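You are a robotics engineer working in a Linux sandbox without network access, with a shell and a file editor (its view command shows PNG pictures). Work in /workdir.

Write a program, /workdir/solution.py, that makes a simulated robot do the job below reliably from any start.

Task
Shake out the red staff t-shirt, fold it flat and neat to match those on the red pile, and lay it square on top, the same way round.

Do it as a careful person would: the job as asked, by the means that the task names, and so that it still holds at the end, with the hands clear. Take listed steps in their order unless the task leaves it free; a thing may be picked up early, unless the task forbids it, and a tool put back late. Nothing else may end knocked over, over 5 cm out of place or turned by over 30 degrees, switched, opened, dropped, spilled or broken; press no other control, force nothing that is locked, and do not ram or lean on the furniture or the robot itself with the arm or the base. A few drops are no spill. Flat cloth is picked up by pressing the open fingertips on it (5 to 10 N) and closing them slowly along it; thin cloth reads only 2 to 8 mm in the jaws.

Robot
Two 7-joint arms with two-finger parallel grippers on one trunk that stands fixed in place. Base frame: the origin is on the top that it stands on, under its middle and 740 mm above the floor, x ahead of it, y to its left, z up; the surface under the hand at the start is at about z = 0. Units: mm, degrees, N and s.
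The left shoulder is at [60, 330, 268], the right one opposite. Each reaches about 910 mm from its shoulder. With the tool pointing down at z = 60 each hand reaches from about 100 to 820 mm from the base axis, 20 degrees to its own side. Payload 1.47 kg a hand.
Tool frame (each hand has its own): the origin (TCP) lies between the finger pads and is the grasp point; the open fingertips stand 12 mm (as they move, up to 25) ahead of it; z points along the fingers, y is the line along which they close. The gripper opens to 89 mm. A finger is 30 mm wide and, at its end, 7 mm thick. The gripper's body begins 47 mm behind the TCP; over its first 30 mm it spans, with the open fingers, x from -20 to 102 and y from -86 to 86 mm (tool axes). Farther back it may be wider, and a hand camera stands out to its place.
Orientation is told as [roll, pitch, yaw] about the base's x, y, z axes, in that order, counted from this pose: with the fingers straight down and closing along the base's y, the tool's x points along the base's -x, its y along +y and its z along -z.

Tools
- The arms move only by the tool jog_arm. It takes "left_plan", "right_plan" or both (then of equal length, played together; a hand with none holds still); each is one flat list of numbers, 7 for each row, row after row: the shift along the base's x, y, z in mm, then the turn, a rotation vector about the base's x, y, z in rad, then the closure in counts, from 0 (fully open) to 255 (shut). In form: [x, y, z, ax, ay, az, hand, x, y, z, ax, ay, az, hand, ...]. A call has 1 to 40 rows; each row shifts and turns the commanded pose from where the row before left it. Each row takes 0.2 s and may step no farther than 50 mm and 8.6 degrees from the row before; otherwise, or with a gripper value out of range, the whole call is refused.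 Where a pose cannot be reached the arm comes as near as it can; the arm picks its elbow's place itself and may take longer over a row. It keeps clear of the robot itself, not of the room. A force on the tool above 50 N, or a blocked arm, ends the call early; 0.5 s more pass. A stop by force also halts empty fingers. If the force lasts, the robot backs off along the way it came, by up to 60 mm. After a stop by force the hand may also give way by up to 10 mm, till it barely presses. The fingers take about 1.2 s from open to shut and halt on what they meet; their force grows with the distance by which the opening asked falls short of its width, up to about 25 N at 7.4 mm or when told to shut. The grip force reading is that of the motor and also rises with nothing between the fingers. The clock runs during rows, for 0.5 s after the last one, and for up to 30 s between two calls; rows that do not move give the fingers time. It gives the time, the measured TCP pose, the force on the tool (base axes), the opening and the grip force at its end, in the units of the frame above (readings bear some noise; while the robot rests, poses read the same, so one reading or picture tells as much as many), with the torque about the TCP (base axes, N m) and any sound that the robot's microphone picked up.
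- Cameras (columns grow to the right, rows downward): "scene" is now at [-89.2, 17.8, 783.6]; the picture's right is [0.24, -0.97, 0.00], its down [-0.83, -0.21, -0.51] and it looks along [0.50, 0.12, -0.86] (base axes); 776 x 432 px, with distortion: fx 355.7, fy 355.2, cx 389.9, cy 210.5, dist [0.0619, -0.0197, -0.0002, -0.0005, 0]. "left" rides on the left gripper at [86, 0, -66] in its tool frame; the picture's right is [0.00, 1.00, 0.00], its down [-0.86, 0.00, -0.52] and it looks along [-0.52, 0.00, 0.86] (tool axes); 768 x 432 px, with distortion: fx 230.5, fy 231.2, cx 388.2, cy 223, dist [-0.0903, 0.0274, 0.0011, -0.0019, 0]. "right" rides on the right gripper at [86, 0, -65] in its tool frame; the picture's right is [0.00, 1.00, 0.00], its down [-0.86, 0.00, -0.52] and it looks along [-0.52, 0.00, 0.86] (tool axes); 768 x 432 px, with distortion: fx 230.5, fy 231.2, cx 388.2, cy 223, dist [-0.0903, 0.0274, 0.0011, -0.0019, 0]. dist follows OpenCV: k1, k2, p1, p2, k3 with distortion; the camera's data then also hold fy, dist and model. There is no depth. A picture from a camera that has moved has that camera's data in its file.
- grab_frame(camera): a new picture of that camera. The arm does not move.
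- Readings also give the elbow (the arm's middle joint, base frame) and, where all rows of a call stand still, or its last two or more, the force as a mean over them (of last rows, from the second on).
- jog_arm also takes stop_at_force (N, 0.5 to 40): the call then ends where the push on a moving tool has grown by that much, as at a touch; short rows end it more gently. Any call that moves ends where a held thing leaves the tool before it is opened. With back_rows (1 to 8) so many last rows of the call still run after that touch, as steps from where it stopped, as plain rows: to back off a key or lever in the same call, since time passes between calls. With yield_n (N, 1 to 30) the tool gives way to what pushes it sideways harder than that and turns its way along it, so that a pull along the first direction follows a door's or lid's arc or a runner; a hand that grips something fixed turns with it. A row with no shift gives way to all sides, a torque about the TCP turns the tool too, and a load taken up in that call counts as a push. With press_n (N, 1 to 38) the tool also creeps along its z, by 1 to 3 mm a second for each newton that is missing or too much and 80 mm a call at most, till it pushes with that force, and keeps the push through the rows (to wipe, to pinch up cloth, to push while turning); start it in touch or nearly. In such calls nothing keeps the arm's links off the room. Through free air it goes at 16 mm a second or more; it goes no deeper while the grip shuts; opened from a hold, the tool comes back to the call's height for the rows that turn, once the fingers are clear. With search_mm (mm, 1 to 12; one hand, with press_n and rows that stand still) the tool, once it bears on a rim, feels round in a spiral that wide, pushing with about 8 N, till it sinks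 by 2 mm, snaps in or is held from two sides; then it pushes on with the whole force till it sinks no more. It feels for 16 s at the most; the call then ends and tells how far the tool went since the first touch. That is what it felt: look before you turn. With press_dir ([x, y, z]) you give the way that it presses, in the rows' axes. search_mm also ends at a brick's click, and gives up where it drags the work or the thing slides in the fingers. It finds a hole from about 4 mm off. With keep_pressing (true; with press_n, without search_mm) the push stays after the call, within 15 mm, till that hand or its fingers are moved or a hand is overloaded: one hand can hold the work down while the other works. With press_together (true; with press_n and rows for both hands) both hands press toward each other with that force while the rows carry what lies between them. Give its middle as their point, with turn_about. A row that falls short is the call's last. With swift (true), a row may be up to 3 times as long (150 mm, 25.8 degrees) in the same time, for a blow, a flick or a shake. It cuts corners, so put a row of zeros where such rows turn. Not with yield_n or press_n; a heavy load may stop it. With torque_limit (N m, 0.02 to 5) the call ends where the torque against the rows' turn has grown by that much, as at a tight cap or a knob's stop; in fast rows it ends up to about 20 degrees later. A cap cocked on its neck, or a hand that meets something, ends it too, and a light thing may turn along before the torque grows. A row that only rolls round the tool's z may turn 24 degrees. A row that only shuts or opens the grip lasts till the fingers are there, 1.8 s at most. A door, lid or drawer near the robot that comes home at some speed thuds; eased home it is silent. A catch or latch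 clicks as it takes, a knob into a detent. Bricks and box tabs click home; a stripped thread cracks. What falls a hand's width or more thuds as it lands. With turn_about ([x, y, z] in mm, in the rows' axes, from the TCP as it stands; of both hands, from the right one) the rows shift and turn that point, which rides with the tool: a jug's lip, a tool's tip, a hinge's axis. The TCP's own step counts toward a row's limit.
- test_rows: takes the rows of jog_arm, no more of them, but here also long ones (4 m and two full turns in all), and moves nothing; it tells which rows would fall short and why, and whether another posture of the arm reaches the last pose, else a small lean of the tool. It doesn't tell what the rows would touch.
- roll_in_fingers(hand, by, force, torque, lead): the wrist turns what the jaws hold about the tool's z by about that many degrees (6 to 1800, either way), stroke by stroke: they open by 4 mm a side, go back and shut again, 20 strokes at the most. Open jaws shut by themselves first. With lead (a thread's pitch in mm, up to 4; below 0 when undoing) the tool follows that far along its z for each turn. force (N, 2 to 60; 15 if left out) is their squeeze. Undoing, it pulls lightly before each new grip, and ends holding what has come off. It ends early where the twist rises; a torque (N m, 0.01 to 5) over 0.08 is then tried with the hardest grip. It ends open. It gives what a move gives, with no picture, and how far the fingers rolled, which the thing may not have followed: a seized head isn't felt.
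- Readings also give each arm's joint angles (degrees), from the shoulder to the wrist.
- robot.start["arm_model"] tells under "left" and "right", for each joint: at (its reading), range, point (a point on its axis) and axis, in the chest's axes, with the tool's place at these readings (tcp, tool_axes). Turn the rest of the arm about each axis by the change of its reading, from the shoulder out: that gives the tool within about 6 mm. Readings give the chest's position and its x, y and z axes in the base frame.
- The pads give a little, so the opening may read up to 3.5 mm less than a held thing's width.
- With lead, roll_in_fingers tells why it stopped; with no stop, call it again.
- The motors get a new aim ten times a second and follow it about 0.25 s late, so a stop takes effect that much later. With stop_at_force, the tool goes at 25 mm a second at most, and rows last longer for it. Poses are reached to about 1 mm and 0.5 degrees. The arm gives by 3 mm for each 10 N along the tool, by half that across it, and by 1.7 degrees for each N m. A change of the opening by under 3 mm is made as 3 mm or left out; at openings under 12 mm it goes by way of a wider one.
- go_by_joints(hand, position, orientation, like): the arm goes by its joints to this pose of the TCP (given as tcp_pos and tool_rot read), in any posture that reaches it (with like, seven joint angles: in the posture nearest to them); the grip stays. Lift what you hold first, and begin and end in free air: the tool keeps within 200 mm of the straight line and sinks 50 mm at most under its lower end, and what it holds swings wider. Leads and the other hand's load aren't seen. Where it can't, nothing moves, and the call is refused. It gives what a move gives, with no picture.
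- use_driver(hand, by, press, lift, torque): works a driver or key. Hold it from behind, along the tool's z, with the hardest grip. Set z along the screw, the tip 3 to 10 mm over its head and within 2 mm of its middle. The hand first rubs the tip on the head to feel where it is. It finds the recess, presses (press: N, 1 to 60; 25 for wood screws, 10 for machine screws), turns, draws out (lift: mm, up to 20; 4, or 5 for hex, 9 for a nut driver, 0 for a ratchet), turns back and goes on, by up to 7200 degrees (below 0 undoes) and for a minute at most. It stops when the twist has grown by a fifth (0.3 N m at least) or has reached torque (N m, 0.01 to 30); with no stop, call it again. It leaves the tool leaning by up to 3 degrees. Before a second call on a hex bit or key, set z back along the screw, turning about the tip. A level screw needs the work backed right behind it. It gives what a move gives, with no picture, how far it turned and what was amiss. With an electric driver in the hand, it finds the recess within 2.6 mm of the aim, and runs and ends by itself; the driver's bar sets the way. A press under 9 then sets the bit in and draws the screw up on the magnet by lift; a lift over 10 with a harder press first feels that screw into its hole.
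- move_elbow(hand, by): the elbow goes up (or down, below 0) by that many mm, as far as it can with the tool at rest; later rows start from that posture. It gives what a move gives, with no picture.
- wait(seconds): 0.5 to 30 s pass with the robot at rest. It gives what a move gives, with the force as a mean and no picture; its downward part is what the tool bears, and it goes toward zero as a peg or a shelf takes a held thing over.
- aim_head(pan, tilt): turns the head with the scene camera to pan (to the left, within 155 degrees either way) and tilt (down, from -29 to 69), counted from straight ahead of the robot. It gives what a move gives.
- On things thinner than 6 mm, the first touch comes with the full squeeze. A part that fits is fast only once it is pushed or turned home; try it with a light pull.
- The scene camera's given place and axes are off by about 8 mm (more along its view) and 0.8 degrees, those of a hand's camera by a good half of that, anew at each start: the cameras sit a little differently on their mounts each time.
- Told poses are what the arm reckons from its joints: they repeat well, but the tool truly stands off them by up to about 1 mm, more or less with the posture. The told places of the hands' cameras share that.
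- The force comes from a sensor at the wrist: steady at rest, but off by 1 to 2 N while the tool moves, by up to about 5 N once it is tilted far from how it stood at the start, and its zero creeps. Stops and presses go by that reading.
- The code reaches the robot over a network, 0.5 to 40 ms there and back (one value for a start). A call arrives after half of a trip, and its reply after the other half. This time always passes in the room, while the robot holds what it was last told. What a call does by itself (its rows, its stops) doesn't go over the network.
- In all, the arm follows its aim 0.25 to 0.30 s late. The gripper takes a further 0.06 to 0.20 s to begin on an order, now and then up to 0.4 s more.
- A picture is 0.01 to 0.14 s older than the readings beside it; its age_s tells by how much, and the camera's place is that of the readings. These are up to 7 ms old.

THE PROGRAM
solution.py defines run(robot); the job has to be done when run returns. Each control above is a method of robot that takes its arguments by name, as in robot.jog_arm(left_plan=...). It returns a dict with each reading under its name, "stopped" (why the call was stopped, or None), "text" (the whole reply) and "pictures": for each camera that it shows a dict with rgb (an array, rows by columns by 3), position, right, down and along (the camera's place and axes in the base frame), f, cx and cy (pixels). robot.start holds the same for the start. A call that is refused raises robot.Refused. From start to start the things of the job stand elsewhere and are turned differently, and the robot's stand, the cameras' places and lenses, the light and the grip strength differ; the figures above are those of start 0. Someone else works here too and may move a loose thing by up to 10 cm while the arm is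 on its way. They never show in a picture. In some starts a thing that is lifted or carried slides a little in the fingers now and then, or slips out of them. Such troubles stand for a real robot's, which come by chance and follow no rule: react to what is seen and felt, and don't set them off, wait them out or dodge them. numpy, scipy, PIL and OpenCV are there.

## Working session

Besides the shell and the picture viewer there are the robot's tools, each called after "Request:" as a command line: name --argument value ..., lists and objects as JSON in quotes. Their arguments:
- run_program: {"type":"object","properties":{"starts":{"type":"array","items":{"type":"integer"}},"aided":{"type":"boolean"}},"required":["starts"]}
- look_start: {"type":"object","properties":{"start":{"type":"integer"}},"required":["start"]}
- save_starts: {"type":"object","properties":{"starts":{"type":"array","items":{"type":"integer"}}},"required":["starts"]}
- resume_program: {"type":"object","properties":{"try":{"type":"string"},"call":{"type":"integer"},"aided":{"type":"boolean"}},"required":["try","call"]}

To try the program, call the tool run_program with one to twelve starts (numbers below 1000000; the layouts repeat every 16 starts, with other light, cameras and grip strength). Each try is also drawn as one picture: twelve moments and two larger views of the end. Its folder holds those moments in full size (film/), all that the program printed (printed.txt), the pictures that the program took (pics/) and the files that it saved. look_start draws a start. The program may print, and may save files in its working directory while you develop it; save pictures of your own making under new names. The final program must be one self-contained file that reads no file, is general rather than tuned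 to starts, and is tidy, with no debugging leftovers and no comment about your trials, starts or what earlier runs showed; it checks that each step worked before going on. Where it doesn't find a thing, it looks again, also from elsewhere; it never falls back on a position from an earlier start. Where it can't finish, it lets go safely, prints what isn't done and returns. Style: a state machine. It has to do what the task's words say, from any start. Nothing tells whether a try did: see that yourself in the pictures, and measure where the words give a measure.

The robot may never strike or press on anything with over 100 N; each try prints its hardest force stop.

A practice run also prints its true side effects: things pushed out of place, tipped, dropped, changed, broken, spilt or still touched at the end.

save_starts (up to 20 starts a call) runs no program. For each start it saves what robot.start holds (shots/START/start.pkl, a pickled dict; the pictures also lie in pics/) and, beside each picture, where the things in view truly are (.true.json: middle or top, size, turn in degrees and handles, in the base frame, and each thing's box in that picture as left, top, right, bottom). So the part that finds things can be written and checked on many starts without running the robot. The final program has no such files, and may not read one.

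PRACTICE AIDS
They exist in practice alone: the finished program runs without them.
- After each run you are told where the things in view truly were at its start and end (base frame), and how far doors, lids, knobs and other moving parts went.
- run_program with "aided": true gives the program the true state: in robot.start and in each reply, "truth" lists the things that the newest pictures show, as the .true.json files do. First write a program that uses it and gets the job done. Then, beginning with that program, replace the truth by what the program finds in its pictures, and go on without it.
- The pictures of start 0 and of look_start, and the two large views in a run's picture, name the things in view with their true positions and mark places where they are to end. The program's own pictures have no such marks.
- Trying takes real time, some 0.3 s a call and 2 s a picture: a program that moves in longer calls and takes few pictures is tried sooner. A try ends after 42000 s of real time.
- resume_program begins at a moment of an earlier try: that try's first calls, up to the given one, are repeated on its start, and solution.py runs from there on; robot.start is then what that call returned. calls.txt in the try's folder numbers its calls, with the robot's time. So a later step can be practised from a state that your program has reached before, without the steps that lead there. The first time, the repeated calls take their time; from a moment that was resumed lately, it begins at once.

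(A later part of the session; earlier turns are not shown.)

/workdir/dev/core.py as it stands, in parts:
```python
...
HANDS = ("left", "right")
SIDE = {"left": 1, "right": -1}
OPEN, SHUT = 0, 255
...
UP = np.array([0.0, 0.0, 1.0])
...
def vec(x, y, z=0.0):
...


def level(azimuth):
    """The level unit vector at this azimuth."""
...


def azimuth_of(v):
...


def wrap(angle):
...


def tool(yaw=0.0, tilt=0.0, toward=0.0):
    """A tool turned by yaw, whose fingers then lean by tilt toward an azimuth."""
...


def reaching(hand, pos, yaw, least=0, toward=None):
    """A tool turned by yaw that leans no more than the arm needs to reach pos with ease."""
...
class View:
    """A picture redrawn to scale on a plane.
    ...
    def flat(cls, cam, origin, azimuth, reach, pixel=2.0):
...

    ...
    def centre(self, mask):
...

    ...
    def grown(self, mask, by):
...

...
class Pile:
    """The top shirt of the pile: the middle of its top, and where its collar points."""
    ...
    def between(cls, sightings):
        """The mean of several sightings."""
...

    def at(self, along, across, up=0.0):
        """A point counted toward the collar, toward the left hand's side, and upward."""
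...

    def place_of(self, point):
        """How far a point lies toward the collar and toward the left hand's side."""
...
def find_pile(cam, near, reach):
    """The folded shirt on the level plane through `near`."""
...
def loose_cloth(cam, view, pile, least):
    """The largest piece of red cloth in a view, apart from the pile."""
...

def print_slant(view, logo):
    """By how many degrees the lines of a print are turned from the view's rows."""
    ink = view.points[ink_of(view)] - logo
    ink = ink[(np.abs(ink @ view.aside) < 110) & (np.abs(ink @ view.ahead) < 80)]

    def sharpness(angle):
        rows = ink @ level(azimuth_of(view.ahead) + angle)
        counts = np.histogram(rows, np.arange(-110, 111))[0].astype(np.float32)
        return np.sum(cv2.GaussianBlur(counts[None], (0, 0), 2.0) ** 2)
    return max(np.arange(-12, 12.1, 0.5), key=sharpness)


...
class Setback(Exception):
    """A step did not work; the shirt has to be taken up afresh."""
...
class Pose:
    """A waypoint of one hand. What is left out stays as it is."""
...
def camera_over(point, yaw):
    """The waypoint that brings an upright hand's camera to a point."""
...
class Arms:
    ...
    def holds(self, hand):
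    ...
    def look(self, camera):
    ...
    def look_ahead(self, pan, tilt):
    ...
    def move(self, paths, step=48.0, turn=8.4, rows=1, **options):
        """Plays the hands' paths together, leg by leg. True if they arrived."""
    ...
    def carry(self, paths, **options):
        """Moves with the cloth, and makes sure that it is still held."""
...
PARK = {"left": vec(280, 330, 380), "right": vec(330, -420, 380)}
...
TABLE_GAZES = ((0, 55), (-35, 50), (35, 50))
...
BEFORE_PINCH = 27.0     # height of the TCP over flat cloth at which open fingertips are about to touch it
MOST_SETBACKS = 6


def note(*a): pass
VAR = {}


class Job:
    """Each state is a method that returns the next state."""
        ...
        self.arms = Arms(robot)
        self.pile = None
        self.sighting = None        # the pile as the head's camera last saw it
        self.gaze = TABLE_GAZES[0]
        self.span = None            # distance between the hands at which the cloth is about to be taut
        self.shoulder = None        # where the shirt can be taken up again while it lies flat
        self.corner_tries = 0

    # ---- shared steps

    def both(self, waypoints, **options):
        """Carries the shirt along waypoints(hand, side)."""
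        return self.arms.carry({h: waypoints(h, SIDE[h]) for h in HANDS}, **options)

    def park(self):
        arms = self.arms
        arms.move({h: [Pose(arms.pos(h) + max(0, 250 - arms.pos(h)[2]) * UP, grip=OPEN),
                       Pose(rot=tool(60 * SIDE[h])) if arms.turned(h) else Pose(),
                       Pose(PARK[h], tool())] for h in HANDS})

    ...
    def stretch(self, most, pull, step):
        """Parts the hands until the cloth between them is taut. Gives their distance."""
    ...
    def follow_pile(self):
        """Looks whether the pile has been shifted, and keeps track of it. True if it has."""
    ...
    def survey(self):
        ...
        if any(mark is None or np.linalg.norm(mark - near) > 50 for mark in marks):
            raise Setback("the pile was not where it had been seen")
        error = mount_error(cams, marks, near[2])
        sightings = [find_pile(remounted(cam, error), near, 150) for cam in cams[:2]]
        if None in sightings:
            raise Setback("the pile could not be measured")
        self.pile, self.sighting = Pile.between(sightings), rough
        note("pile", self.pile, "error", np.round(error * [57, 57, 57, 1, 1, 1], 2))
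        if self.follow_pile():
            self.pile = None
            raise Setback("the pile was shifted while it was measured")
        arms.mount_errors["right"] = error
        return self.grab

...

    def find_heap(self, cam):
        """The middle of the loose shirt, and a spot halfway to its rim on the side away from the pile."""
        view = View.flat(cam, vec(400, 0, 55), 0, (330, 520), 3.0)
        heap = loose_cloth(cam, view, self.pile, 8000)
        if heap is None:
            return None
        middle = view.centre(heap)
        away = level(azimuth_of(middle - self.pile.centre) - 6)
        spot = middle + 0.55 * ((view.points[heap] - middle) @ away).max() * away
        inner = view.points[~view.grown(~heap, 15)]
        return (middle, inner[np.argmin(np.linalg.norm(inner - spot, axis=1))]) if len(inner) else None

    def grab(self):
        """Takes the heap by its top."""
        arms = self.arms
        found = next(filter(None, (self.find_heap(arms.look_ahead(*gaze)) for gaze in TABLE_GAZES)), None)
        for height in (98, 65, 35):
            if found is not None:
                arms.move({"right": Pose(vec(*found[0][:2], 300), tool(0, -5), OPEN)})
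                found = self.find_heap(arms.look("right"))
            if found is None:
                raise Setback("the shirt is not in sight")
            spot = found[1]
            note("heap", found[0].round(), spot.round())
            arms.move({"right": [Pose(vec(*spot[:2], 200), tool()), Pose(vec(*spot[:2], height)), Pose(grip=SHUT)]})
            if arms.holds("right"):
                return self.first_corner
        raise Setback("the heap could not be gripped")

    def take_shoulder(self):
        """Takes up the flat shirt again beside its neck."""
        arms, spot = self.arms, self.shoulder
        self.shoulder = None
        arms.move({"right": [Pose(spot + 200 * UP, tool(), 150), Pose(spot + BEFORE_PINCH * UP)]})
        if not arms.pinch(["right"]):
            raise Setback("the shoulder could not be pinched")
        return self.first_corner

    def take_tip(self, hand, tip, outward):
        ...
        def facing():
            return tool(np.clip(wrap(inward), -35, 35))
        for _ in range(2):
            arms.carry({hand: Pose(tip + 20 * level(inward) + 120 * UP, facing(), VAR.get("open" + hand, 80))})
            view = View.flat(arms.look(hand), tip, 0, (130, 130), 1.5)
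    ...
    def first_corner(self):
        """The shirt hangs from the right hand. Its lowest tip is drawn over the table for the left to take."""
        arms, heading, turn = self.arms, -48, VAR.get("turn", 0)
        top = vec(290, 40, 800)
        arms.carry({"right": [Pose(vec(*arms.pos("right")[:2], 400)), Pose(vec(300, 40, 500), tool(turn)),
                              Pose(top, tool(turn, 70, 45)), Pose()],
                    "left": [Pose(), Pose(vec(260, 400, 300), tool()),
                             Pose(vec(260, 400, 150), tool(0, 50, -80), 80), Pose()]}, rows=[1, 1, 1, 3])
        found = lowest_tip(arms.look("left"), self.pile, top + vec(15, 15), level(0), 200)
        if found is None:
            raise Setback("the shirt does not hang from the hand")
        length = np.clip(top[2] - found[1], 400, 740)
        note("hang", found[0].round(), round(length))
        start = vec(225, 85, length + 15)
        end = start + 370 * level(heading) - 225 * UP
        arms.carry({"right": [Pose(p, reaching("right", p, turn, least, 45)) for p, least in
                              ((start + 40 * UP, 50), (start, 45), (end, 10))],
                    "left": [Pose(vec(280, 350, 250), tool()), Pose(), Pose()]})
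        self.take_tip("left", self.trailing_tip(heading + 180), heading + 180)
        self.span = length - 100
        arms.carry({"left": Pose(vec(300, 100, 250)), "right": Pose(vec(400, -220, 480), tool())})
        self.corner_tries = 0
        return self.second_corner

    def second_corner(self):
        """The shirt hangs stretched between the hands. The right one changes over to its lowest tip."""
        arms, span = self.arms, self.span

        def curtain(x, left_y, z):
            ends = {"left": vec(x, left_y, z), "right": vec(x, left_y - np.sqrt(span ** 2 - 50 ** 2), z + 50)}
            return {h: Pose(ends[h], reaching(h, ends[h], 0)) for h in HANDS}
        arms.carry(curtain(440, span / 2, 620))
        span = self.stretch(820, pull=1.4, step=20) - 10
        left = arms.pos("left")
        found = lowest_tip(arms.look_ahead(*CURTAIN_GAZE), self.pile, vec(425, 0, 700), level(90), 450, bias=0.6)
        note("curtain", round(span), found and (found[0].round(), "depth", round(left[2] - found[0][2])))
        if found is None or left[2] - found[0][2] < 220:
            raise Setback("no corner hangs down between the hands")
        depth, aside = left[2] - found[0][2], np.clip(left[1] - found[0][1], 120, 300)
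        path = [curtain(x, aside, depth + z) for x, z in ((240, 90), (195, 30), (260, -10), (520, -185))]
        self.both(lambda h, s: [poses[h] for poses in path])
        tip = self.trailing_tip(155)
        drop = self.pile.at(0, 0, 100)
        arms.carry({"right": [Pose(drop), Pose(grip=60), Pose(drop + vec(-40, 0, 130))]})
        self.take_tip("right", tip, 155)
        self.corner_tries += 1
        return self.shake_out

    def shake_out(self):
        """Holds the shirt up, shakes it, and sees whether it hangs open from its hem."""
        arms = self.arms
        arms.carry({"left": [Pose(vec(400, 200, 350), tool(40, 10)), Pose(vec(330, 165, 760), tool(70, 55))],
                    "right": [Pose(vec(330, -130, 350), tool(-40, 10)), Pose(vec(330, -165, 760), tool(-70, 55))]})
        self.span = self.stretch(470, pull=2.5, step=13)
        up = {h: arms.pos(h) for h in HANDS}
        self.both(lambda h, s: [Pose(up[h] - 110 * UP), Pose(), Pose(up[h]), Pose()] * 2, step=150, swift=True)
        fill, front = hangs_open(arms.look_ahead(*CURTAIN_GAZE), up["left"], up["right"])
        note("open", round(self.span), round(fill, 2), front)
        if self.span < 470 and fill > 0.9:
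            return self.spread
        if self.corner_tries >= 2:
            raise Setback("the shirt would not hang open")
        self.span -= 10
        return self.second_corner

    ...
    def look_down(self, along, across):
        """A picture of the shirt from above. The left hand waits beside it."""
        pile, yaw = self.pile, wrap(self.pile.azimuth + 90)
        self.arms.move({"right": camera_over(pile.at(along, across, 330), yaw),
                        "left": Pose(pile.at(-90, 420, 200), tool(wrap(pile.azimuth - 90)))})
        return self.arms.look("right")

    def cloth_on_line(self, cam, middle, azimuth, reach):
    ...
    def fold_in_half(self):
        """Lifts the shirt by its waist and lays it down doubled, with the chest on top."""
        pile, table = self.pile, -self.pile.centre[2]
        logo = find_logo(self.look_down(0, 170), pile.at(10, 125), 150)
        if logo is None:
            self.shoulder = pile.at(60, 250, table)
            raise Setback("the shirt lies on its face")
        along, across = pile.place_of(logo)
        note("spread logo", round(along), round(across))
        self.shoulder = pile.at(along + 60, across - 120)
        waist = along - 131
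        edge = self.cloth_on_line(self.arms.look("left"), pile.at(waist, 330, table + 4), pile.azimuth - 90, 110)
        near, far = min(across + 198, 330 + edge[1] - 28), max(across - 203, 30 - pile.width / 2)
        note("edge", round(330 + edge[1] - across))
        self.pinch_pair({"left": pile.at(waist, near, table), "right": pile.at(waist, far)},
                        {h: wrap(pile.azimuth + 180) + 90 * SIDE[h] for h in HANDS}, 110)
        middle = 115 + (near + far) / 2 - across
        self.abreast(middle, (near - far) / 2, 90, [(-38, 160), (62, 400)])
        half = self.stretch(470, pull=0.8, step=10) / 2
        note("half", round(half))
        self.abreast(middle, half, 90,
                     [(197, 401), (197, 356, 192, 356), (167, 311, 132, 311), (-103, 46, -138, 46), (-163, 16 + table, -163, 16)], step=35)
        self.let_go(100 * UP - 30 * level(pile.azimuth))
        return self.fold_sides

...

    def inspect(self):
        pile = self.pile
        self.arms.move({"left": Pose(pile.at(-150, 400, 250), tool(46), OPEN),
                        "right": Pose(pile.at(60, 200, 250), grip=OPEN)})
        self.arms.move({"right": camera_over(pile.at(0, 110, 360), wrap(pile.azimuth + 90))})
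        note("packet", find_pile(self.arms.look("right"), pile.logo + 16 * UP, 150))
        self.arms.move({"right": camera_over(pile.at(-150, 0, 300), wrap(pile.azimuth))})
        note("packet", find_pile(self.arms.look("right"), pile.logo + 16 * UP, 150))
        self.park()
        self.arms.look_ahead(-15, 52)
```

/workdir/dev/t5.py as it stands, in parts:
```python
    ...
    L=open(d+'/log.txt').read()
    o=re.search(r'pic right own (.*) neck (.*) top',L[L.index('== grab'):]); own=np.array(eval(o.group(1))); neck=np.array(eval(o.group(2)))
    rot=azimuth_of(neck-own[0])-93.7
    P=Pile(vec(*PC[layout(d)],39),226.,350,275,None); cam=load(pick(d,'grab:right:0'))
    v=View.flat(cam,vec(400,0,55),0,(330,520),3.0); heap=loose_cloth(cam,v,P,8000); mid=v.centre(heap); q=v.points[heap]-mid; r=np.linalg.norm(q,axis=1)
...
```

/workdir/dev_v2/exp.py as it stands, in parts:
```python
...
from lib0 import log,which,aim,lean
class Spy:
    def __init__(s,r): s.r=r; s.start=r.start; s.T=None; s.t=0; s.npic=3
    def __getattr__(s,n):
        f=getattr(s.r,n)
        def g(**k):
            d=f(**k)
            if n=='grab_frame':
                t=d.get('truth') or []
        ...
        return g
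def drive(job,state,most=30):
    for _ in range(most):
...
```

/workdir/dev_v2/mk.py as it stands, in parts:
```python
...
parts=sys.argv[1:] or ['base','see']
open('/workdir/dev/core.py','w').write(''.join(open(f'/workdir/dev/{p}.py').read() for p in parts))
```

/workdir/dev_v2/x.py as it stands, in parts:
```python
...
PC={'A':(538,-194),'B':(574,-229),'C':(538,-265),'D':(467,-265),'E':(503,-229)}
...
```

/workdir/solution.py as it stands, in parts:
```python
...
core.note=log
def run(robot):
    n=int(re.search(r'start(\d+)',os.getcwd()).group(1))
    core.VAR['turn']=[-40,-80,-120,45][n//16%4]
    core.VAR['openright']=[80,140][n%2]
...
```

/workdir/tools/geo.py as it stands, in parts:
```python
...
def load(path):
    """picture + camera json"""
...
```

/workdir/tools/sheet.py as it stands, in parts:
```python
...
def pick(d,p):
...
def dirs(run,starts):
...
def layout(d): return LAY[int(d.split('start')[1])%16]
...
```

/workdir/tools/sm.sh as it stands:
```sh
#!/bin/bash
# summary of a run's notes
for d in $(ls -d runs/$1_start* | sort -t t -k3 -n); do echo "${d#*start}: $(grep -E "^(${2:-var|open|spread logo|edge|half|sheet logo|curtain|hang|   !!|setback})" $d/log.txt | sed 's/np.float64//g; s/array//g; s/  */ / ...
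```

View /workdir/start0/pics/000_scene.png

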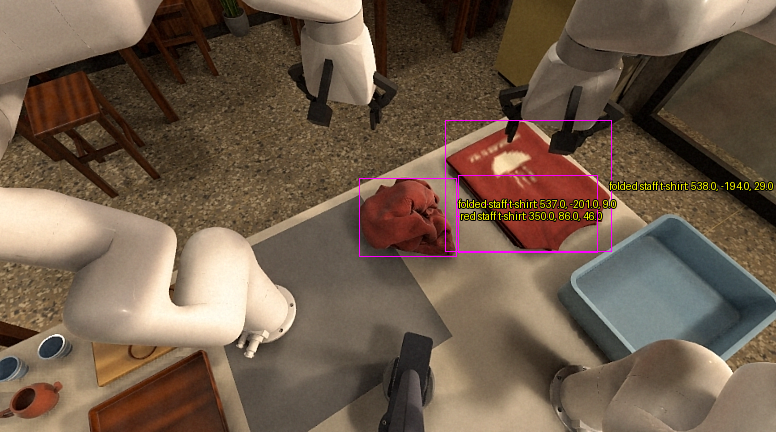

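```bash
cd /workdir && sed -n '/== grab/,/== spread/p' runs/023_start0/log.txt | cut -c1-200 | grep -v "^  pic" | head -70; tools/sm.sh 023; tools/sm.sh 024
```

```text
== grab
jog t=32.4 L[280, 330, 381][0, 0, 0] F[-0.7, 0.3, -0.4] w88.8 R[326, 85, 297][0, 5, 0] F[-0.4, -0.2, -0.5] w88.8 
heap [342.  93.  55.] [313. 143.  55.]
jog t=37.9 L[280, 330, 381][0, 0, 0] F[-0.5, 0.2, -0.1] w88.8 R[312, 143, 95][0, 0, 0] F[0.1, -0.2, 0.4] w7.6 
== first_corner
jog t=43.0 L[260, 400, 150][-50, -8, 4] F[-0.4, 0.1, 0.3] w60.8 R[290, 40, 796][63, -42, -26] F[2.2, -0.5, -0.4] w7.3 
hang [199.  55. 230.] 572
jog t=47.2 L[280, 350, 250][0, 0, 90] F[-0.6, 0.3, 0.2] w60.8 R[472, -191, 358][3, -9, 0] F[-0.2, 0.4, -0.3] w6.7 
trailing [131.  48.   5.] -43
jog t=49.3 L[120, 61, 125][0, 0, 132] F[-0.3, 0.4, -0.3] w60.8 R[472, -191, 358][3, -10, 0] F[0.3, 0.2, -0.7] w6.7 
tip [146.  51.   5.] -46
jog t=50.5 L[160, 35, 28][0, 0, 134] F[-0.7, 0.3, 0.5] w60.8 R[472, -191, 358][3, -10, 0] F[0.4, 0.0, -0.8] w6.7 
jog t=51.8 L[161, 34, 25][0, 0, 134] F[-2.0, 0.3, 5.8] w61.6 R[472, -191, 358][3, -10, 0] F[0.4, 0.1, -0.8] w6.7 
jog t=57.5 L[161, 34, 28][0, 0, 134] F[-1.9, -0.1, 6.0] w4.5 R[472, -191, 358][3, -10, 0] F[0.4, 0.1, -0.8] w6.7 
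jog t=59.2 L[300, 102, 249][0, 0, 134] F[-0.5, 0.2, -0.4] w3.9 R[400, -220, 476][3, -10, 0] F[0.7, 0.0, -0.9] w6.7 
== second_corner
jog t=61.7 L[440, 237, 619][-21, 5, 89] F[-0.6, 0.4, -0.2] w3.9 R[439, -234, 666][9, -33, -3] F[1.7, 0.2, -0.4] w6.7 
jog t=62.4 L[440, 244, 618][-21, 5, 89] F[-0.5, -0.2, -0.2] w3.9 R[440, -240, 667][9, -33, -3] F[1.4, 0.4, -0.3] w6.7 
jog t=63.1 L[440, 259, 616][-21, 5, 89] F[-0.2, 0.1, -1.0] w3.9 R[440, -256, 668][9, -33, -3] F[1.8, 0.5, -0.4] w6.7 
jog t=63.9 L[440, 274, 615][-22, 5, 89] F[-0.7, -0.6, -0.2] w3.9 R[440, -270, 669][9, -33, -3] F[1.7, 1.2, -0.6] w6.7 
jog t=64.6 L[440, 281, 614][-21, 5, 89] F[-0.8, -0.4, 0.1] w3.9 R[439, -277, 671][10, -33, -3] F[1.8, 1.1, -0.1] w7.3 
jog t=65.3 L[440, 288, 614][-21, 5, 89] F[-0.6, -1.2, 0.0] w3.9 R[439, -284, 671][10, -33, -3] F[1.8, 1.7, -0.4] w7.3 
jog t=66.0 L[440, 294, 612][-21, 5, 89] F[-0.8, -1.9, -0.3] w3.9 R[439, -291, 672][10, -33, -3] F[1.7, 2.3, -0.5] w7.3 
jog t=66.7 L[440, 301, 613][-21, 5, 89] F[-0.7, -2.8, 0.1] w3.9 R[440, -298, 673][9, -33, -3] F[1.8, 3.2, -0.6] w7.3 
aim t=68.0 L[440, 301, 613][-21, 5, 89] F[-0.8, -3.1, -0.1] w3.9 R[440, -298, 673][9, -33, -3] F[1.7, 3.1, -0.6] w7.3 
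curtain 587 (array([425.,  21., 256.]), 'depth', 357)
jog t=71.9 L[520, 281, 171][0, 0, 90] F[-0.6, -1.3, -0.4] w3.9 R[519, -305, 218][0, 0, 0] F[0.3, 2.0, -0.5] w7.3 
aim t=73.2 L[519, 281, 170][0, 0, 90] F[-0.7, -1.9, -0.2] w3.9 R[519, -306, 218][0, 0, 0] F[-0.2, 1.9, -0.9] w7.3 
trailing [246.  28.   5.] -22
jog t=78.1 L[520, 281, 170][0, 0, 90] F[-0.6, -0.4, -0.2] w3.9 R[502, -188, 262][0, 0, -100] F[0.0, -0.4, -0.3] w67.5 
jog t=82.0 L[519, 281, 170][0, 0, 90] F[-0.5, -0.6, -0.2] w3.9 R[232, 34, 121][0, 0, 155] F[0.0, -0.2, 0.2] w60.5 
tip [244.  25.   5.] -13
jog t=83.1 L[520, 281, 170][0, 0, 90] F[-0.6, -0.5, -0.3] w3.9 R[266, 19, 24][0, 0, 167] F[0.3, 0.2, 1.5] w60.8 
jog t=84.5 L[520, 281, 170][0, 0, 90] F[-0.7, -0.5, -0.1] w3.9 R[266, 19, 23][0, 0, 167] F[-0.7, -0.4, 6.3] w61.3 
jog t=87.6 L[520, 281, 170][0, 0, 90] F[-0.5, -0.6, -0.3] w3.9 R[267, 20, 27][-1, 0, 167] F[0.2, 0.6, 6.4] w4.5 
== shake_out
jog t=91.7 L[330, 180, 759][-53, -16, 78] F[-0.8, 0.1, -0.8] w3.9 R[329, -179, 759][54, -16, -78] F[2.0, 1.0, 0.7] w3.9 
jog t=92.6 L[330, 195, 759][-54, -16, 78] F[-0.8, -0.2, 0.0] w3.9 R[329, -194, 758][54, -16, -78] F[1.8, 0.8, 0.7] w3.9 
jog t=93.3 L[330, 202, 759][-54, -16, 78] F[-0.8, -0.5, -0.4] w3.9 R[329, -201, 758][54, -16, -78] F[1.7, 1.5, 0.6] w3.9 
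jog t=94.0 L[330, 208, 759][-54, -16, 78] F[-0.7, -1.6, -0.3] w3.9 R[329, -207, 758][54, -16, -78] F[1.7, 1.9, 0.6] w3.9 
jog t=94.7 L[330, 215, 759][-54, -16, 78] F[-0.8, -2.3, -0.5] w3.9 R[329, -214, 759][54, -16, -78] F[1.7, 2.7, 0.8] w3.9 
jog t=97.2 L[331, 216, 759][-53, -16, 78] F[-1.2, -1.8, -0.2] w3.9 R[329, -214, 759][54, -16, -78] F[1.6, 2.6, 0.8] w3.9 
aim t=98.4 L[330, 216, 759][-54, -16, 78] F[-1.3, -2.0, -0.2] w3.9 R[329, -214, 758][54, -16, -78] F[1.7, 2.7, 0.7] w3.9 
open 428 1.0 True
== spread
0: var /workdir/runs/023_start0 {'z': 98};hang 572;curtain 587 d357);open 428 1.0 True;spread logo 55 110;
1: var /workdir/runs/023_start1 {'z': 98};hang 608;curtain 605 d337);open 412 0.99 True;spread logo 43 154;
2: var /workdir/runs/023_start2 {'z': 98};hang 593;curtain 578 d304);open 428 1.0 True;spread logo 62 149;half 241;sheet logo -80 109 ends -190 134;
6: var /workdir/runs/023_start6 {'z': 98};hang 611;curtain 552 d235);open 356 0.84 False;curtain 331 d421);open 512 0.77 False;
9: var /workdir/runs/023_start9 {'z': 98};hang 605;curtain 608 d316);open 428 1.0 True;spread logo 59 139;half 235;sheet logo -81 108 ends -186 144;
12: var /workdir/runs/023_start12 {'z': 98};hang 617;curtain 618 d300);open 414 0.93 True;spread logo 30 151;
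19: var /workdir/runs/023_start19 {'z': 104};hang 572;curtain 583 d332);open 428 1.0 True;spread logo 51 133;half 235;sheet logo -74 114 ends -188 142;
21: var /workdir/runs/023_start21 {'z': 104};hang 575;curtain 588 d313);open 428 1.0 True;spread logo 55 129;half 234;sheet logo -74 115 ends -185 144;
22: var /workdir/runs/023_start22 {'z': 104};hang 686;curtain 701 d292);open 428 0.76 False;curtain 403 d298);open 386 0.62 False;
24: var /workdir/runs/023_start24 {'z': 104};hang 566;curtain 563 d345);open 400 1.0 True;spread logo 54 129;half 234;sheet logo -75 112 ends -197 146;
30: var /workdir/runs/023_start30 {'z': 104};hang 590;
31: var /workdir/runs/023_start31 {'z': 104};hang 575;curtain 572 d322);open 412 1.0 True;spread logo 35 142;half 241;sheet logo -75 108 ends -188 140;
0: var {'turn': -40, 'openright': 80};hang 548;curtain 578 d343);open 395 1.0 True;spread logo 52 75;edge 247;half 223;sheet logo -52 137 ends -176 148;
1: var {'turn': -40, 'openright': 140};hang 650;curtain 560 d362);open 330 1.0 True;
6: var {'turn': -40, 'openright': 80};hang 542;curtain 452 d193);
16: var {'turn': -80, 'openright': 80};hang 542;curtain 532 d314);open 356 1.0 True;spread logo 38 113;edge 226;half 225;sheet logo -53 117 ends -180 151;
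17: var {'turn': -80, 'openright': 140};hang 506;curtain 456 d293);open 356 1.0 False;
22: var {'turn': -80, 'openright': 80};hang 587;curtain 577 d315);open 408 0.96 True;spread logo 47 108;edge 216;half 220;sheet logo -62 111 ends -178 146;
32: var {'turn': -120, 'openright': 80};hang 551;curtain 541 d325);open 369 1.0 True;spread logo 43 87;edge 254;half 231;sheet logo -47 144 ends -176 164;
33: var {'turn': -120, 'openright': 140};hang 506;curtain 456 d249);open 330 1.0 False;
38: var {'turn': -120, 'openright': 80};hang 548;curtain 518 d331);open 330 0.99 True;spread logo 20 152;edge 170;half 192;sheet logo -57 122 ends -182 160;
48: var {'turn': 45, 'openright': 80};hang 569;curtain 539 d310);open 356 1.0 True;spread logo 20 116;edge 206;half 220;sheet logo -41 112 ends -182 168;
49: var {'turn': 45, 'openright': 140};hang 623;curtain 553 d328);open 330 1.0 True;spread logo 42 128;edge 173;
54: var {'turn': 45, 'openright': 80};hang 602;curtain 512 d369);open 356 1.0 True;spread logo 36 125;edge 215;
```

```bash
cd /workdir && ls runs/023_start2; for s in 2 9 19 21 24 31; do echo "-- $s"; sed -n '/== inspect/,$p' runs/023_start$s/log.txt | grep -E "pic|packet" | cut -c1-330; done; cat runs/023_start2/printed.txt | tail -5; cat tools/pv.py
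```

```text
calls.txt
film
film.png
log.txt
pics
printed.txt
solution.py
-- 2
  pic right own [[458, -341, 40], [412, -281, 45], [539, -315, 54], [495, -274, 40]] neck [428, -377, 41] top 80.0 corners [[559, -47, 59], [342, -267, 59], [523, -464, 58], [749, -229, 61]]
packet Pile(centre=array([ 544.44287109, -257.67172241,   52.7       ]), azimuth=226.54815673828125, length=358.4295654296875, width=289.88433837890625, logo=array([ 595.61732516, -217.1265044 ,   52.7       ]))
  pic right own [[458, -341, 40], [412, -281, 45], [539, -315, 54], [495, -274, 40]] neck [428, -377, 41] top 80.0 corners [[559, -47, 59], [342, -267, 59], [523, -464, 58], [749, -229, 61]]
packet Pile(centre=array([ 542.32086182, -255.7684021 ,   52.7       ]), azimuth=225.60308837890625, length=352.29827880859375, width=292.7259826660156, logo=array([ 584.38459821, -218.32038933,   52.7       ]))
  pic scene own [[458, -341, 40], [412, -281, 45], [539, -315, 54], [495, -274, 40]] neck [428, -377, 41] top 80.0 corners [[559, -47, 59], [342, -267, 59], [523, -464, 58], [749, -229, 61]]
-- 9
  pic right own [[390, -368, 41], [314, -326, 41], [445, -321, 55], [404, -273, 40]] neck [343, -380, 41] top 76.0 corners [[485, -53, 55], [261, -270, 60], [451, -478, 56], [674, -224, 67]]
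packet Pile(centre=array([ 464.53747559, -267.00402832,   53.        ]), azimuth=226.3971824645996, length=365.689697265625, width=297.51727294921875, logo=array([ 519.23416974, -220.57231716,   53.        ]))
  pic right own [[390, -368, 41], [314, -326, 41], [445, -321, 55], [404, -273, 40]] neck [343, -380, 41] top 76.0 corners [[485, -53, 55], [261, -270, 60], [451, -478, 56], [674, -224, 67]]
packet Pile(centre=array([ 467.1111145 , -261.92382812,   53.        ]), azimuth=225.0, length=362.7457275390625, width=295.9241638183594, logo=array([ 510.48609352, -220.79875122,   53.        ]))
  pic scene own [[390, -368, 41], [314, -326, 41], [445, -321, 55], [404, -273, 40]] neck [343, -380, 41] top 76.0 corners [[485, -53, 55], [261, -270, 60], [451, -478, 56], [674, -224, 67]]
-- 19
  pic right own [[387, -340, 41], [316, -309, 40], [440, -317, 56], [393, -266, 42]] neck [335, -373, 41] top 81.0 corners [[497, -49, 54], [255, -269, 57], [449, -478, 49], [684, -235, 57]]
packet Pile(centre=array([ 473.37210083, -260.91876221,   52.1       ]), azimuth=222.81420135498047, length=367.5142822265625, width=291.8495788574219, logo=array([ 517.17402973, -221.80816247,   52.1       ]))
  pic right own [[387, -340, 41], [316, -309, 40], [440, -317, 56], [393, -266, 42]] neck [335, -373, 41] top 81.0 corners [[497, -49, 54], [255, -269, 57], [449, -478, 49], [684, -235, 57]]
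packet Pile(centre=array([ 462.75448608, -265.75839233,   52.1       ]), azimuth=222.70934677124023, length=370.9343566894531, width=293.5257263183594, logo=array([ 509.12106941, -220.34298964,   52.1       ]))
  pic scene own [[387, -340, 41], [316, -309, 40], [440, -317, 56], [393, -266, 42]] neck [335, -373, 41] top 81.0 corners [[497, -49, 54], [255, -269, 57], [449, -478, 49], [684, -235, 57]]
-- 21
  pic right own [[476, -314, 41], [405, -204, 49], [493, -255, 44], [480, -186, 40]] neck [421, -319, 41] top 79.0 corners [[565, 16, 59], [330, -209, 54], [535, -410, 51], [753, -154, 66]]
packet Pile(centre=array([ 539.18249512, -194.44168091,   52.7       ]), azimuth=226.33222579956055, length=374.13922119140625, width=303.4147644042969, logo=array([ 592.966264  , -153.14443696,   52.7       ]))
  pic right own [[476, -314, 41], [405, -204, 49], [493, -255, 44], [480, -186, 40]] neck [421, -319, 41] top 79.0 corners [[565, 16, 59], [330, -209, 54], [535, -410, 51], [753, -154, 66]]
packet Pile(centre=array([ 537.03149414, -190.31347656,   52.7       ]), azimuth=225.88140487670898, length=365.9986572265625, width=307.2613525390625, logo=array([ 584.51875827, -152.48292129,   52.7       ]))
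  pic scene own [[476, -314, 41], [405, -204, 49], [493, -255, 44], [480, -186, 40]] neck [421, -319, 41] top 79.0 corners [[565, 16, 59], [330, -209, 54], [535, -410, 51], [753, -154, 66]]
-- 24
  pic right own [[452, -327, 41], [430, -214, 61], [511, -253, 54], [450, -215, 40]] neck [394, -316, 36] top 76.0 corners [[565, 13, 59], [318, -207, 42], [507, -422, 50], [733, -172, 62]]
packet Pile(centre=array([ 534.66149902, -193.81932068,   52.6       ]), azimuth=225.0, length=358.5030822753906, width=291.6814880371094, logo=array([ 578.03643458, -163.19424065,   52.6       ]))
  pic right own [[452, -327, 41], [430, -214, 61], [511, -253, 54], [450, -215, 40]] neck [394, -316, 36] top 76.0 corners [[565, 13, 59], [318, -207, 42], [507, -422, 50], [733, -172, 62]]
packet Pile(centre=array([ 537.23095703, -190.04879761,   52.6       ]), azimuth=224.09061431884766, length=362.9358215332031, width=291.5270080566406, logo=array([ 570.02377447, -162.35108038,   52.6       ]))
  pic scene own [[452, -327, 41], [430, -214, 61], [511, -253, 54], [450, -215, 40]] neck [394, -316, 36] top 76.0 corners [[565, 13, 59], [318, -207, 42], [507, -422, 50], [733, -172, 62]]
-- 31
  pic right own [[459, -267, 41], [392, -229, 42], [539, -248, 56], [479, -233, 40]] neck [424, -329, 41] top 77.0 corners [[549, 23, 59], [338, -225, 52], [521, -411, 56], [746, -139, 61]]
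packet Pile(centre=array([ 537.04656982, -202.12542725,   52.7       ]), azimuth=231.6666603088379, length=374.93243408203125, width=298.3971862792969, logo=array([ 594.15177486, -157.7203038 ,   52.7       ]))
  pic right own [[459, -267, 41], [392, -229, 42], [539, -248, 56], [479, -233, 40]] neck [424, -329, 41] top 77.0 corners [[549, 23, 59], [338, -225, 52], [521, -411, 56], [746, -139, 61]]
packet Pile(centre=array([ 540.89245605, -197.6968689 ,   52.7       ]), azimuth=228.4777946472168, length=374.6301574707031, width=299.0700378417969, logo=array([ 586.77571396, -160.89037468,   52.7       ]))
  pic scene own [[459, -267, 41], [392, -229, 42], [539, -248, 56], [479, -233, 40]] neck [424, -329, 41] top 77.0 corners [[549, 23, 59], [338, -225, 52], [521, -411, 56], [746, -139, 61]]
import sys,glob,cv2,numpy as np
sys.path[:0]=['/workdir/tools','/workdir/dev']
from geo import load
from x import *
# usage: pv.py out cols z layout|x,y,az scale reachS,reachT[,offT] files...   view in pile axes (collar down), pile outline drawn
def pv(g,z,pc,sc=1.5,reach=(250,230,0)):
    c=load(g); P=Pile(vec(pc[0],pc[1],z),pc[2] if len(pc)>2 else 226.,372,286,None); o=reach[2] if len(reach)>2 else 0
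    v=View(c,P.at(0,o),level(P.azimuth),-level(P.azimuth-90),reach[:2],1/sc)
    im=np.clip((v.rgb-4)*1.25,0,255).astype(np.uint8)[:,:,::-1].copy()
    px=lambda s,t:(int((reach[1]-t+o)*sc),int((reach[0]+s)*sc))
    ov=im.copy(); cv2.polylines(ov,[np.array([px(-186,143),px(-186,-143),px(153,-143),px(186,-70),px(186,70),px(153,143)])],True,(0,255,0),1)
    for s in range(-200,201,100):
        for t in range(-200,501,100): cv2.drawMarker(ov,px(s,t),(0,255,255),0,8)
    im=cv2.addWeighted(im,.4,ov,.6,0); p=g.split('/')
    cv2.putText(im,p[1].split('start')[-1]+'/'+p[-1][:-4],(4,14),0,0.5,(0,255,255),1); return im
def sheet(ims,cols,out):
    H,W=ims[0].shape[:2]; rows=(len(ims)+cols-1)//cols; M=np.zeros((rows*H,cols*W,3),np.uint8)
    for k,i in enumerate(ims): M[k//cols*H:k//cols*H+H,k%cols*W:k%cols*W+W]=i
    cv2.imwrite(out,M,[1,90]); print(M.shape)
if __name__=='__main__':
    out,cols,z,lay,sc,reach=sys.argv[1:7]
    pc=PC[lay] if lay in PC else list(map(float,lay.split(',')))
    sheet([pv(g,float(z),pc,float(sc),tuple(map(int,reach.split(',')))) for a in sys.argv[7:] for g in sorted(glob.glob(a))],int(cols),out)
```

```bash
cd /workdir && python tools/sheet.py viz/c.png 3 55 1.0 240,250,20 023 2,9,19,21,24,31 inspect:right:0; ls runs/023_start2/pics | tail -4; cat $(ls runs/023_start2/pics/*.json | tail -1) | head -c 1500
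```

```text
(962, 1503, 3)
113_right.json
113_right.png
116_scene.json
116_scene.png
{"position": [-81.2, -21.1, 793.2], "right": [-0.2584, -0.966, 0.0], "down": [-0.7614, 0.2036, -0.6155], "along": [0.5946, -0.159, -0.7882], "f": 264.6, "cx": 389.9, "cy": 210.5, "fy": 264.3, "dist": [0.0619, -0.0197, -0.0002, -0.0005, 0], "model": "radial", "age_s": 0.027}
```

View /workdir/viz/c.png

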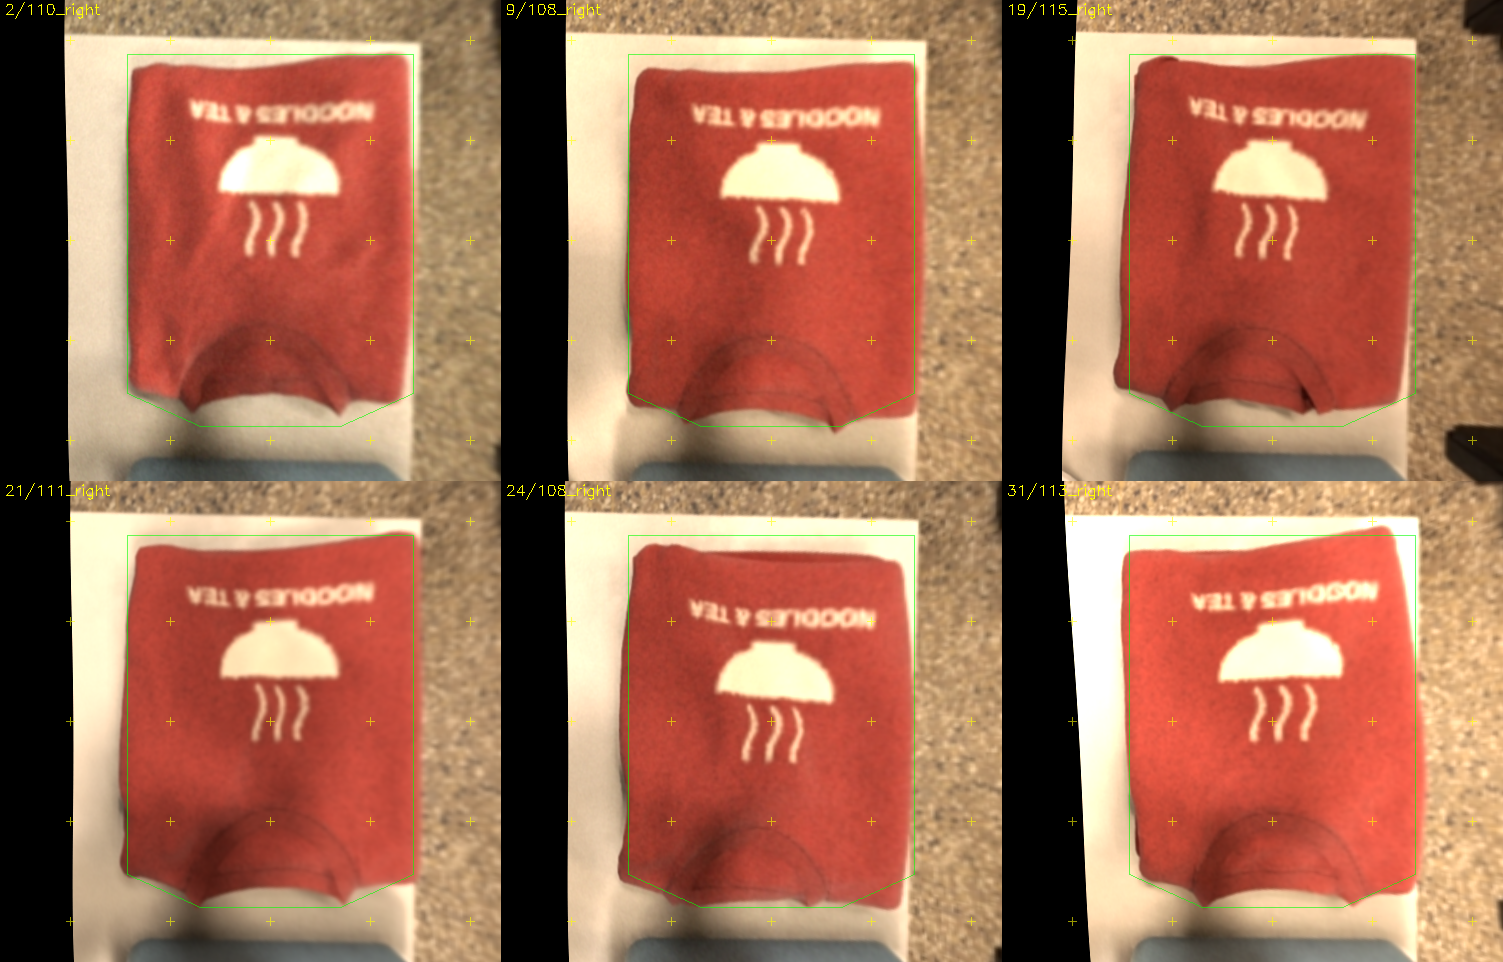

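```bash
cd /workdir; ls shots | head; cat start0/pics/000_scene.true.json 2>/dev/null | head -c 2500; ls start0/pics
```

```text
0
1
10
11
12
13
14
15
2
3
000_left.json
000_left.png
000_right.json
000_right.png
000_scene.json
000_scene.png
```

```bash
cd /workdir && cp -r dev dev_v3 && python - <<'EOF'
import re
p='dev/job.py'; s=open(p).read()
def rep(a,b,n=1):
    global s
    assert s.count(a)==n,(a,s.count(a)); s=s.replace(a,b)
rep('''MOST_SETBACKS = 6


def note(*a): pass
VAR = {}
''','''HANG_YAW = -80          # turn of the right hand that brings the hanging shirt's lowest corner to lie flat
MOST_SETBACKS = 8


def note(*a): pass
VAR = {}
''')
rep('''    # ---- shared steps
''','''    def run(self):
        state, setbacks = self.survey, 0
        while state is not None:
            note("==", state.__name__)
            try:
                state = state()
            except (Setback, self.arms.robot.Refused) as trouble:
                print(f"{state.__name__}: {trouble}")
                note("setback", trouble)
                if state == self.give_up:
                    return
                setbacks += 1
                state = self.recover if setbacks <= VAR.get("most", MOST_SETBACKS) else self.give_up

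    # ---- shared steps
''')
rep('Pose(rot=tool(60 * SIDE[h])) if','Pose(rot=tool(100 * SIDE[h])) if')
a=s.index('    def find_heap'); b=s.index('    def take_shoulder')
s=s[:a]+'''    def find_heap(self, cam):
        """The middle of the loose shirt, a spot on its top, and the yaw at which to take it.

        Both are counted from the heap's longest tail, so that they turn with the heap.
        """
        view = View.flat(cam, vec(400, 0, 55), 0, (330, 520), 3.0)
        heap = loose_cloth(cam, view, self.pile, 8000)
        inner = [] if heap is None else view.points[~view.grown(~heap, 15)]
        if len(inner) == 0:
            return None
        middle = view.centre(heap)
        offsets = view.points[heap] - middle
        radii = np.linalg.norm(offsets, axis=1)
        tail = azimuth_of(offsets[radii > radii.max() - 8].mean(0))
        away = level(tail - 129)
        spot = middle + 0.55 * (offsets @ away).max() * away
        yaw = (tail + 112 + 130) % 180 - 130
        return middle, inner[np.argmin(np.linalg.norm(inner - spot, axis=1))], yaw

    def grab(self):
        """Takes the heap by its top."""
        arms = self.arms
        found = next(filter(None, (self.find_heap(arms.look_ahead(*gaze)) for gaze in TABLE_GAZES)), None)
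        for height in (98, 65, 35):
            if found is not None:
                arms.move({"right": Pose(vec(*found[0][:2], 300), tool(0, -5), OPEN)})
                found = self.find_heap(arms.look("right"))
            if found is None:
                raise Setback("the shirt is not in sight")
            _, spot, yaw = found
            note("heap", found[0].round(), spot.round(), round(yaw))
            arms.move({"right": [Pose(vec(*spot[:2], 200), tool(yaw)), Pose(vec(*spot[:2], height)), Pose(grip=SHUT)]})
            if arms.holds("right"):
                return self.first_corner
        raise Setback("the heap could not be gripped")

'''+s[b:]
rep('''            return tool(np.clip(wrap(inward), -35, 35))
        for _ in range(2):
            arms.carry({hand: Pose(tip + 20 * level(inward) + 120 * UP, facing(), VAR.get("open" + hand, 80))})''','''            return tool(180 + np.clip(wrap(inward), -60, 20))
        for _ in range(2):
            arms.carry({hand: Pose(tip - 15 * level(inward) + 120 * UP, facing(), 80)})''')
rep('arms, heading, turn = self.arms, -48, VAR.get("turn", 0)','arms, heading, turn = self.arms, -48, VAR.get("turn", HANG_YAW)')
rep('"left": [Pose(vec(280, 350, 250), tool()), Pose(), Pose()]})','"left": [Pose(vec(280, 350, 250), tool()), Pose(), Pose(rot=tool(90))]})')
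rep('return {h: Pose(ends[h], reaching(h, ends[h], 0)) for h in HANDS}','return {h: Pose(ends[h], reaching(h, ends[h], yaw)) for h, yaw in (("left", 90), ("right", 0))}')
rep('Pose(drop + vec(-40, 0, 130))]})','Pose(drop + vec(-40, 0, 130), tool(-100))]})')
rep('''[Pose(vec(400, 200, 350), tool(40, 10)), Pose(vec(330, 165, 760), tool(70, 55))],''','''[Pose(vec(400, 200, 350), tool(90, 10)), Pose(vec(330, 178, 760), tool(70, 55))],''')
rep('''[Pose(vec(330, -130, 350), tool(-40, 10)), Pose(vec(330, -165, 760), tool(-70, 55))]})''','''[Pose(vec(330, -130, 350), tool(-120, 10)), Pose(vec(330, -178, 760), tool(-70, 55))]})''')
rep('self.stretch(470, pull=2.5, step=13)','self.stretch(500, pull=2.2, step=13)')
rep('if self.span < 470 and fill > 0.9:','if self.span < 500 and fill > 0.9:')
rep('max(across - 203, 30 - pile.width / 2)','max(across - 192, 30 - pile.width / 2)')
rep('''        self.arms.look("right")
        self.follow_pile()''','''        self.follow_pile()''')
a=s.index('    def inspect')
s=s[:a]+'''    def inspect(self):
        """Measures from two sides how the folded shirt lies on the pile."""
        arms, pile = self.arms, self.pile
        arms.move({"left": Pose(pile.at(-150, 400, 250), grip=OPEN), "right": Pose(pile.at(60, 200, 250), grip=OPEN)})
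        sightings = []
        for along, across, up, turn in ((0, 110, 360, 90), (-150, 0, 300, 0)):
            arms.move({"right": camera_over(pile.at(along, across, up), wrap(pile.azimuth + turn))})
            sightings.append(find_pile(arms.look("right"), pile.logo + 24 * UP, 150))
        self.park()
        self.shoulder = pile.at(130, -95, 20)
        if None in sightings:
            raise Setback("the folded shirt is not square")
        stack = Pile.between(sightings)
        shift = np.abs(pile.place_of(stack.centre))
        overhang = max(shift + [(stack.length - pile.length) / 2, (stack.width - pile.width) / 2])
        astray = np.abs(np.subtract(pile.place_of(stack.logo), pile.place_of(pile.logo))).max()
        note("packet", np.round(pile.place_of(stack.centre)), round(stack.length - pile.length), round(stack.width - pile.width),
             "overhang", round(overhang), "logo", np.round(np.subtract(pile.place_of(stack.logo), pile.place_of(pile.logo))))
        note("end", arms.look_ahead(-15, 52) and "")
        if max(overhang, astray) > 25:
            raise Setback(f"the folded shirt lies {max(overhang, astray):.0f} mm off the pile's edges")
        print("The shirt lies folded on the pile.")
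        return None

    # ---- setbacks

    def put_down(self):
        """Lowers what the hands hold into a heap beside the pile, and clears the hands."""
        arms = self.arms
        held = [h for h in HANDS if arms.holds(h)]
        if held:
            spot = self.pile.at(-10, 310)
            places = {h: spot + 75 * SIDE[h] * (len(held) - 1) * level(90) for h in held}

            def above(hand, height):
                pos = vec(*places[hand][:2], height)
                return Pose(pos, reaching(hand, pos, 80 * SIDE[hand]))
            free = {h: Pose(PARK[h], grip=OPEN) for h in HANDS if h not in held}
            if free:
                arms.move({h: [Pose(arms.pos(h) + 100 * UP), pose] for h, pose in free.items()})
            arms.move({h: [above(h, 700), above(h, 110), Pose(grip=OPEN)] for h in held})
        self.park()

    def recover(self):
        """Finds the way back into the work after a setback."""
        if self.pile is None:
            return self.survey
        self.put_down()
        self.follow_pile()
        return self.grab if self.shoulder is None else self.take_shoulder

    def give_up(self):
        print("Not done: the shirt does not lie neatly folded on the pile.")
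        self.put_down()
        return None


def run(robot):
    Job(robot).run()
'''
open(p,'w').write(s)
p='dev/see.py'; s=open(p).read(); s=s[:s.index('\n\ndef print_slant')]; open(p,'w').write(s)
EOF
cat > dev/build.py <<'EOF'
"""build.py dev [python for VAR] -> self-contained solution.py with logging;  build.py final -> tidy solution.py"""
import sys,ast,re
src=''.join(open(f'/workdir/dev/{p}.py').read() for p in ('base','see','arms','job'))
open('/workdir/dev/core.py','w').write(src)
if sys.argv[1]=='final':
    drop=set()
    for n in ast.walk(ast.parse(src)):
        if isinstance(n,ast.Expr) and isinstance(n.value,ast.Call) and getattr(n.value.func,'id','')=='note': drop|=set(range(n.lineno,n.end_lineno+1))
    src=''.join(l for i,l in enumerate(src.splitlines(True),1) if i not in drop)
    src=src.replace('def note(*a): pass\nVAR = {}\n\n\n','')
    src=re.sub(r'VAR\.get\("\w+", ([^()]*)\)',r'\1',src)
    assert 'VAR' not in src and 'note(' not in src
else:
    spy=open('/workdir/dev/exp.py').read(); spy=spy[spy.index('class Spy'):spy.index('def drive')]
    src=src[:src.index('def run(robot):')]+'''import os,re
def log(*a):
    with open('log.txt','a') as f: print(*a,file=f)
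note=log
'''+spy+'''def run(robot):
    n=int(re.search(r'start(\\d+)',os.getcwd()).group(1))
'''+''.join('    '+l+'\n' for l in (sys.argv[2] if len(sys.argv)>2 else 'pass').split('\n'))+'''    log('var',VAR)
    Job(Spy(robot)).run()
'''
open('/workdir/solution.py','w').write(src); compile(src,'s','exec')
EOF
python dev/build.py dev "VAR['most']=0" && tail -30 solution.py | cut -c1-150
python - <<'EOF'
import sys; sys.path[:0]=['/workdir/tools','/workdir/dev']
from sheet import *
import core
for d in dirs('023','all')+dirs('024','all'):
    L=open(d+'/log.txt').read()
    o=re.search(r'pic right own (.*) neck (.*) top',L[L.index('== grab'):]); own=np.array(eval(o.group(1))); neck=np.array(eval(o.group(2)))
    rot=azimuth_of(neck-own[0])-93.7
    j=core.Job.__new__(core.Job); j.pile=Pile(vec(*PC[layout(d)],39),226.,350,275,None)
    m,s,y=j.find_heap(load(pick(d,'grab:right:0')))
    print(d[5:],round(rot),round(y),round(azimuth_of(s-m)-rot),round(np.linalg.norm(s-m)),end=' | ')
EOF
```

```text
import os,re
def log(*a):
    with open('log.txt','a') as f: print(*a,file=f)
note=log
class Spy:
    def __init__(s,r): s.r=r; s.start=r.start; s.T=None; s.t=0; s.npic=3
    def __getattr__(s,n):
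        f=getattr(s.r,n)
        def g(**k):
            d=f(**k)
            if n=='grab_frame':
                t=d.get('truth') or []
                t=t.get('things',t) if isinstance(t,dict) else t
                t=[x for x in t if x['name'].startswith('red')]
                if t: s.T=t=t[0]; log('  pic',k['camera'],'own',np.array(t['own_corners']).astype(int).tolist(),'neck',np.array(t['neck']).astype(int)
                else: log('  pic',k['camera'])
            elif n!='test_rows':
                s.t=d['time']; I=lambda x:[int(round(v)) for v in x]
                log(f"{n[:3]} t={d['time']}",*[f"{h[0].upper()}{I(d[h+'_tcp_pos'])}{I(d[h+'_tool_rot'])} F{d[h+'_force']} w{d[h+'_width']}" for h in('
                last=d['text'].splitlines()[-1]
                if 'short' in last or 'reach' in last: log('   !!',last[:300])
            return d
        return g
def run(robot):
    n=int(re.search(r'start(\d+)',os.getcwd()).group(1))
    VAR['most']=0
    log('var',VAR)
    Job(Spy(robot)).run()
023_start0 0 0 119 57 | 023_start1 20 19 119 57 | 023_start2 4 4 119 59 | 023_start6 33 34 119 56 | 023_start9 10 10 119 61 | 023_start12 28 28 118 56 | 023_start19 2 1 118 57 | 023_start21 0 1 120 60 | 023_start22 33 33 119 57 | 023_start24 0 0 120 59 | 023_start30 14 15 120 61 | 023_start31 7 8 119 59 | 024_start0 0 0 117 56 | 024_start1 20 18 119 57 | 024_start6 33 34 119 56 | 024_start16 0 1 121 60 | 024_start17 20 19 118 57 | 024_start22 33 33 118 57 | 024_start32 0 0 118 56 | 024_start33 20 18 118 58 | 024_start38 33 35 120 55 | 024_start48 0 0 121 59 | 024_start49 20 18 119 57 | 024_start54 33 32 117 56 | 
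```

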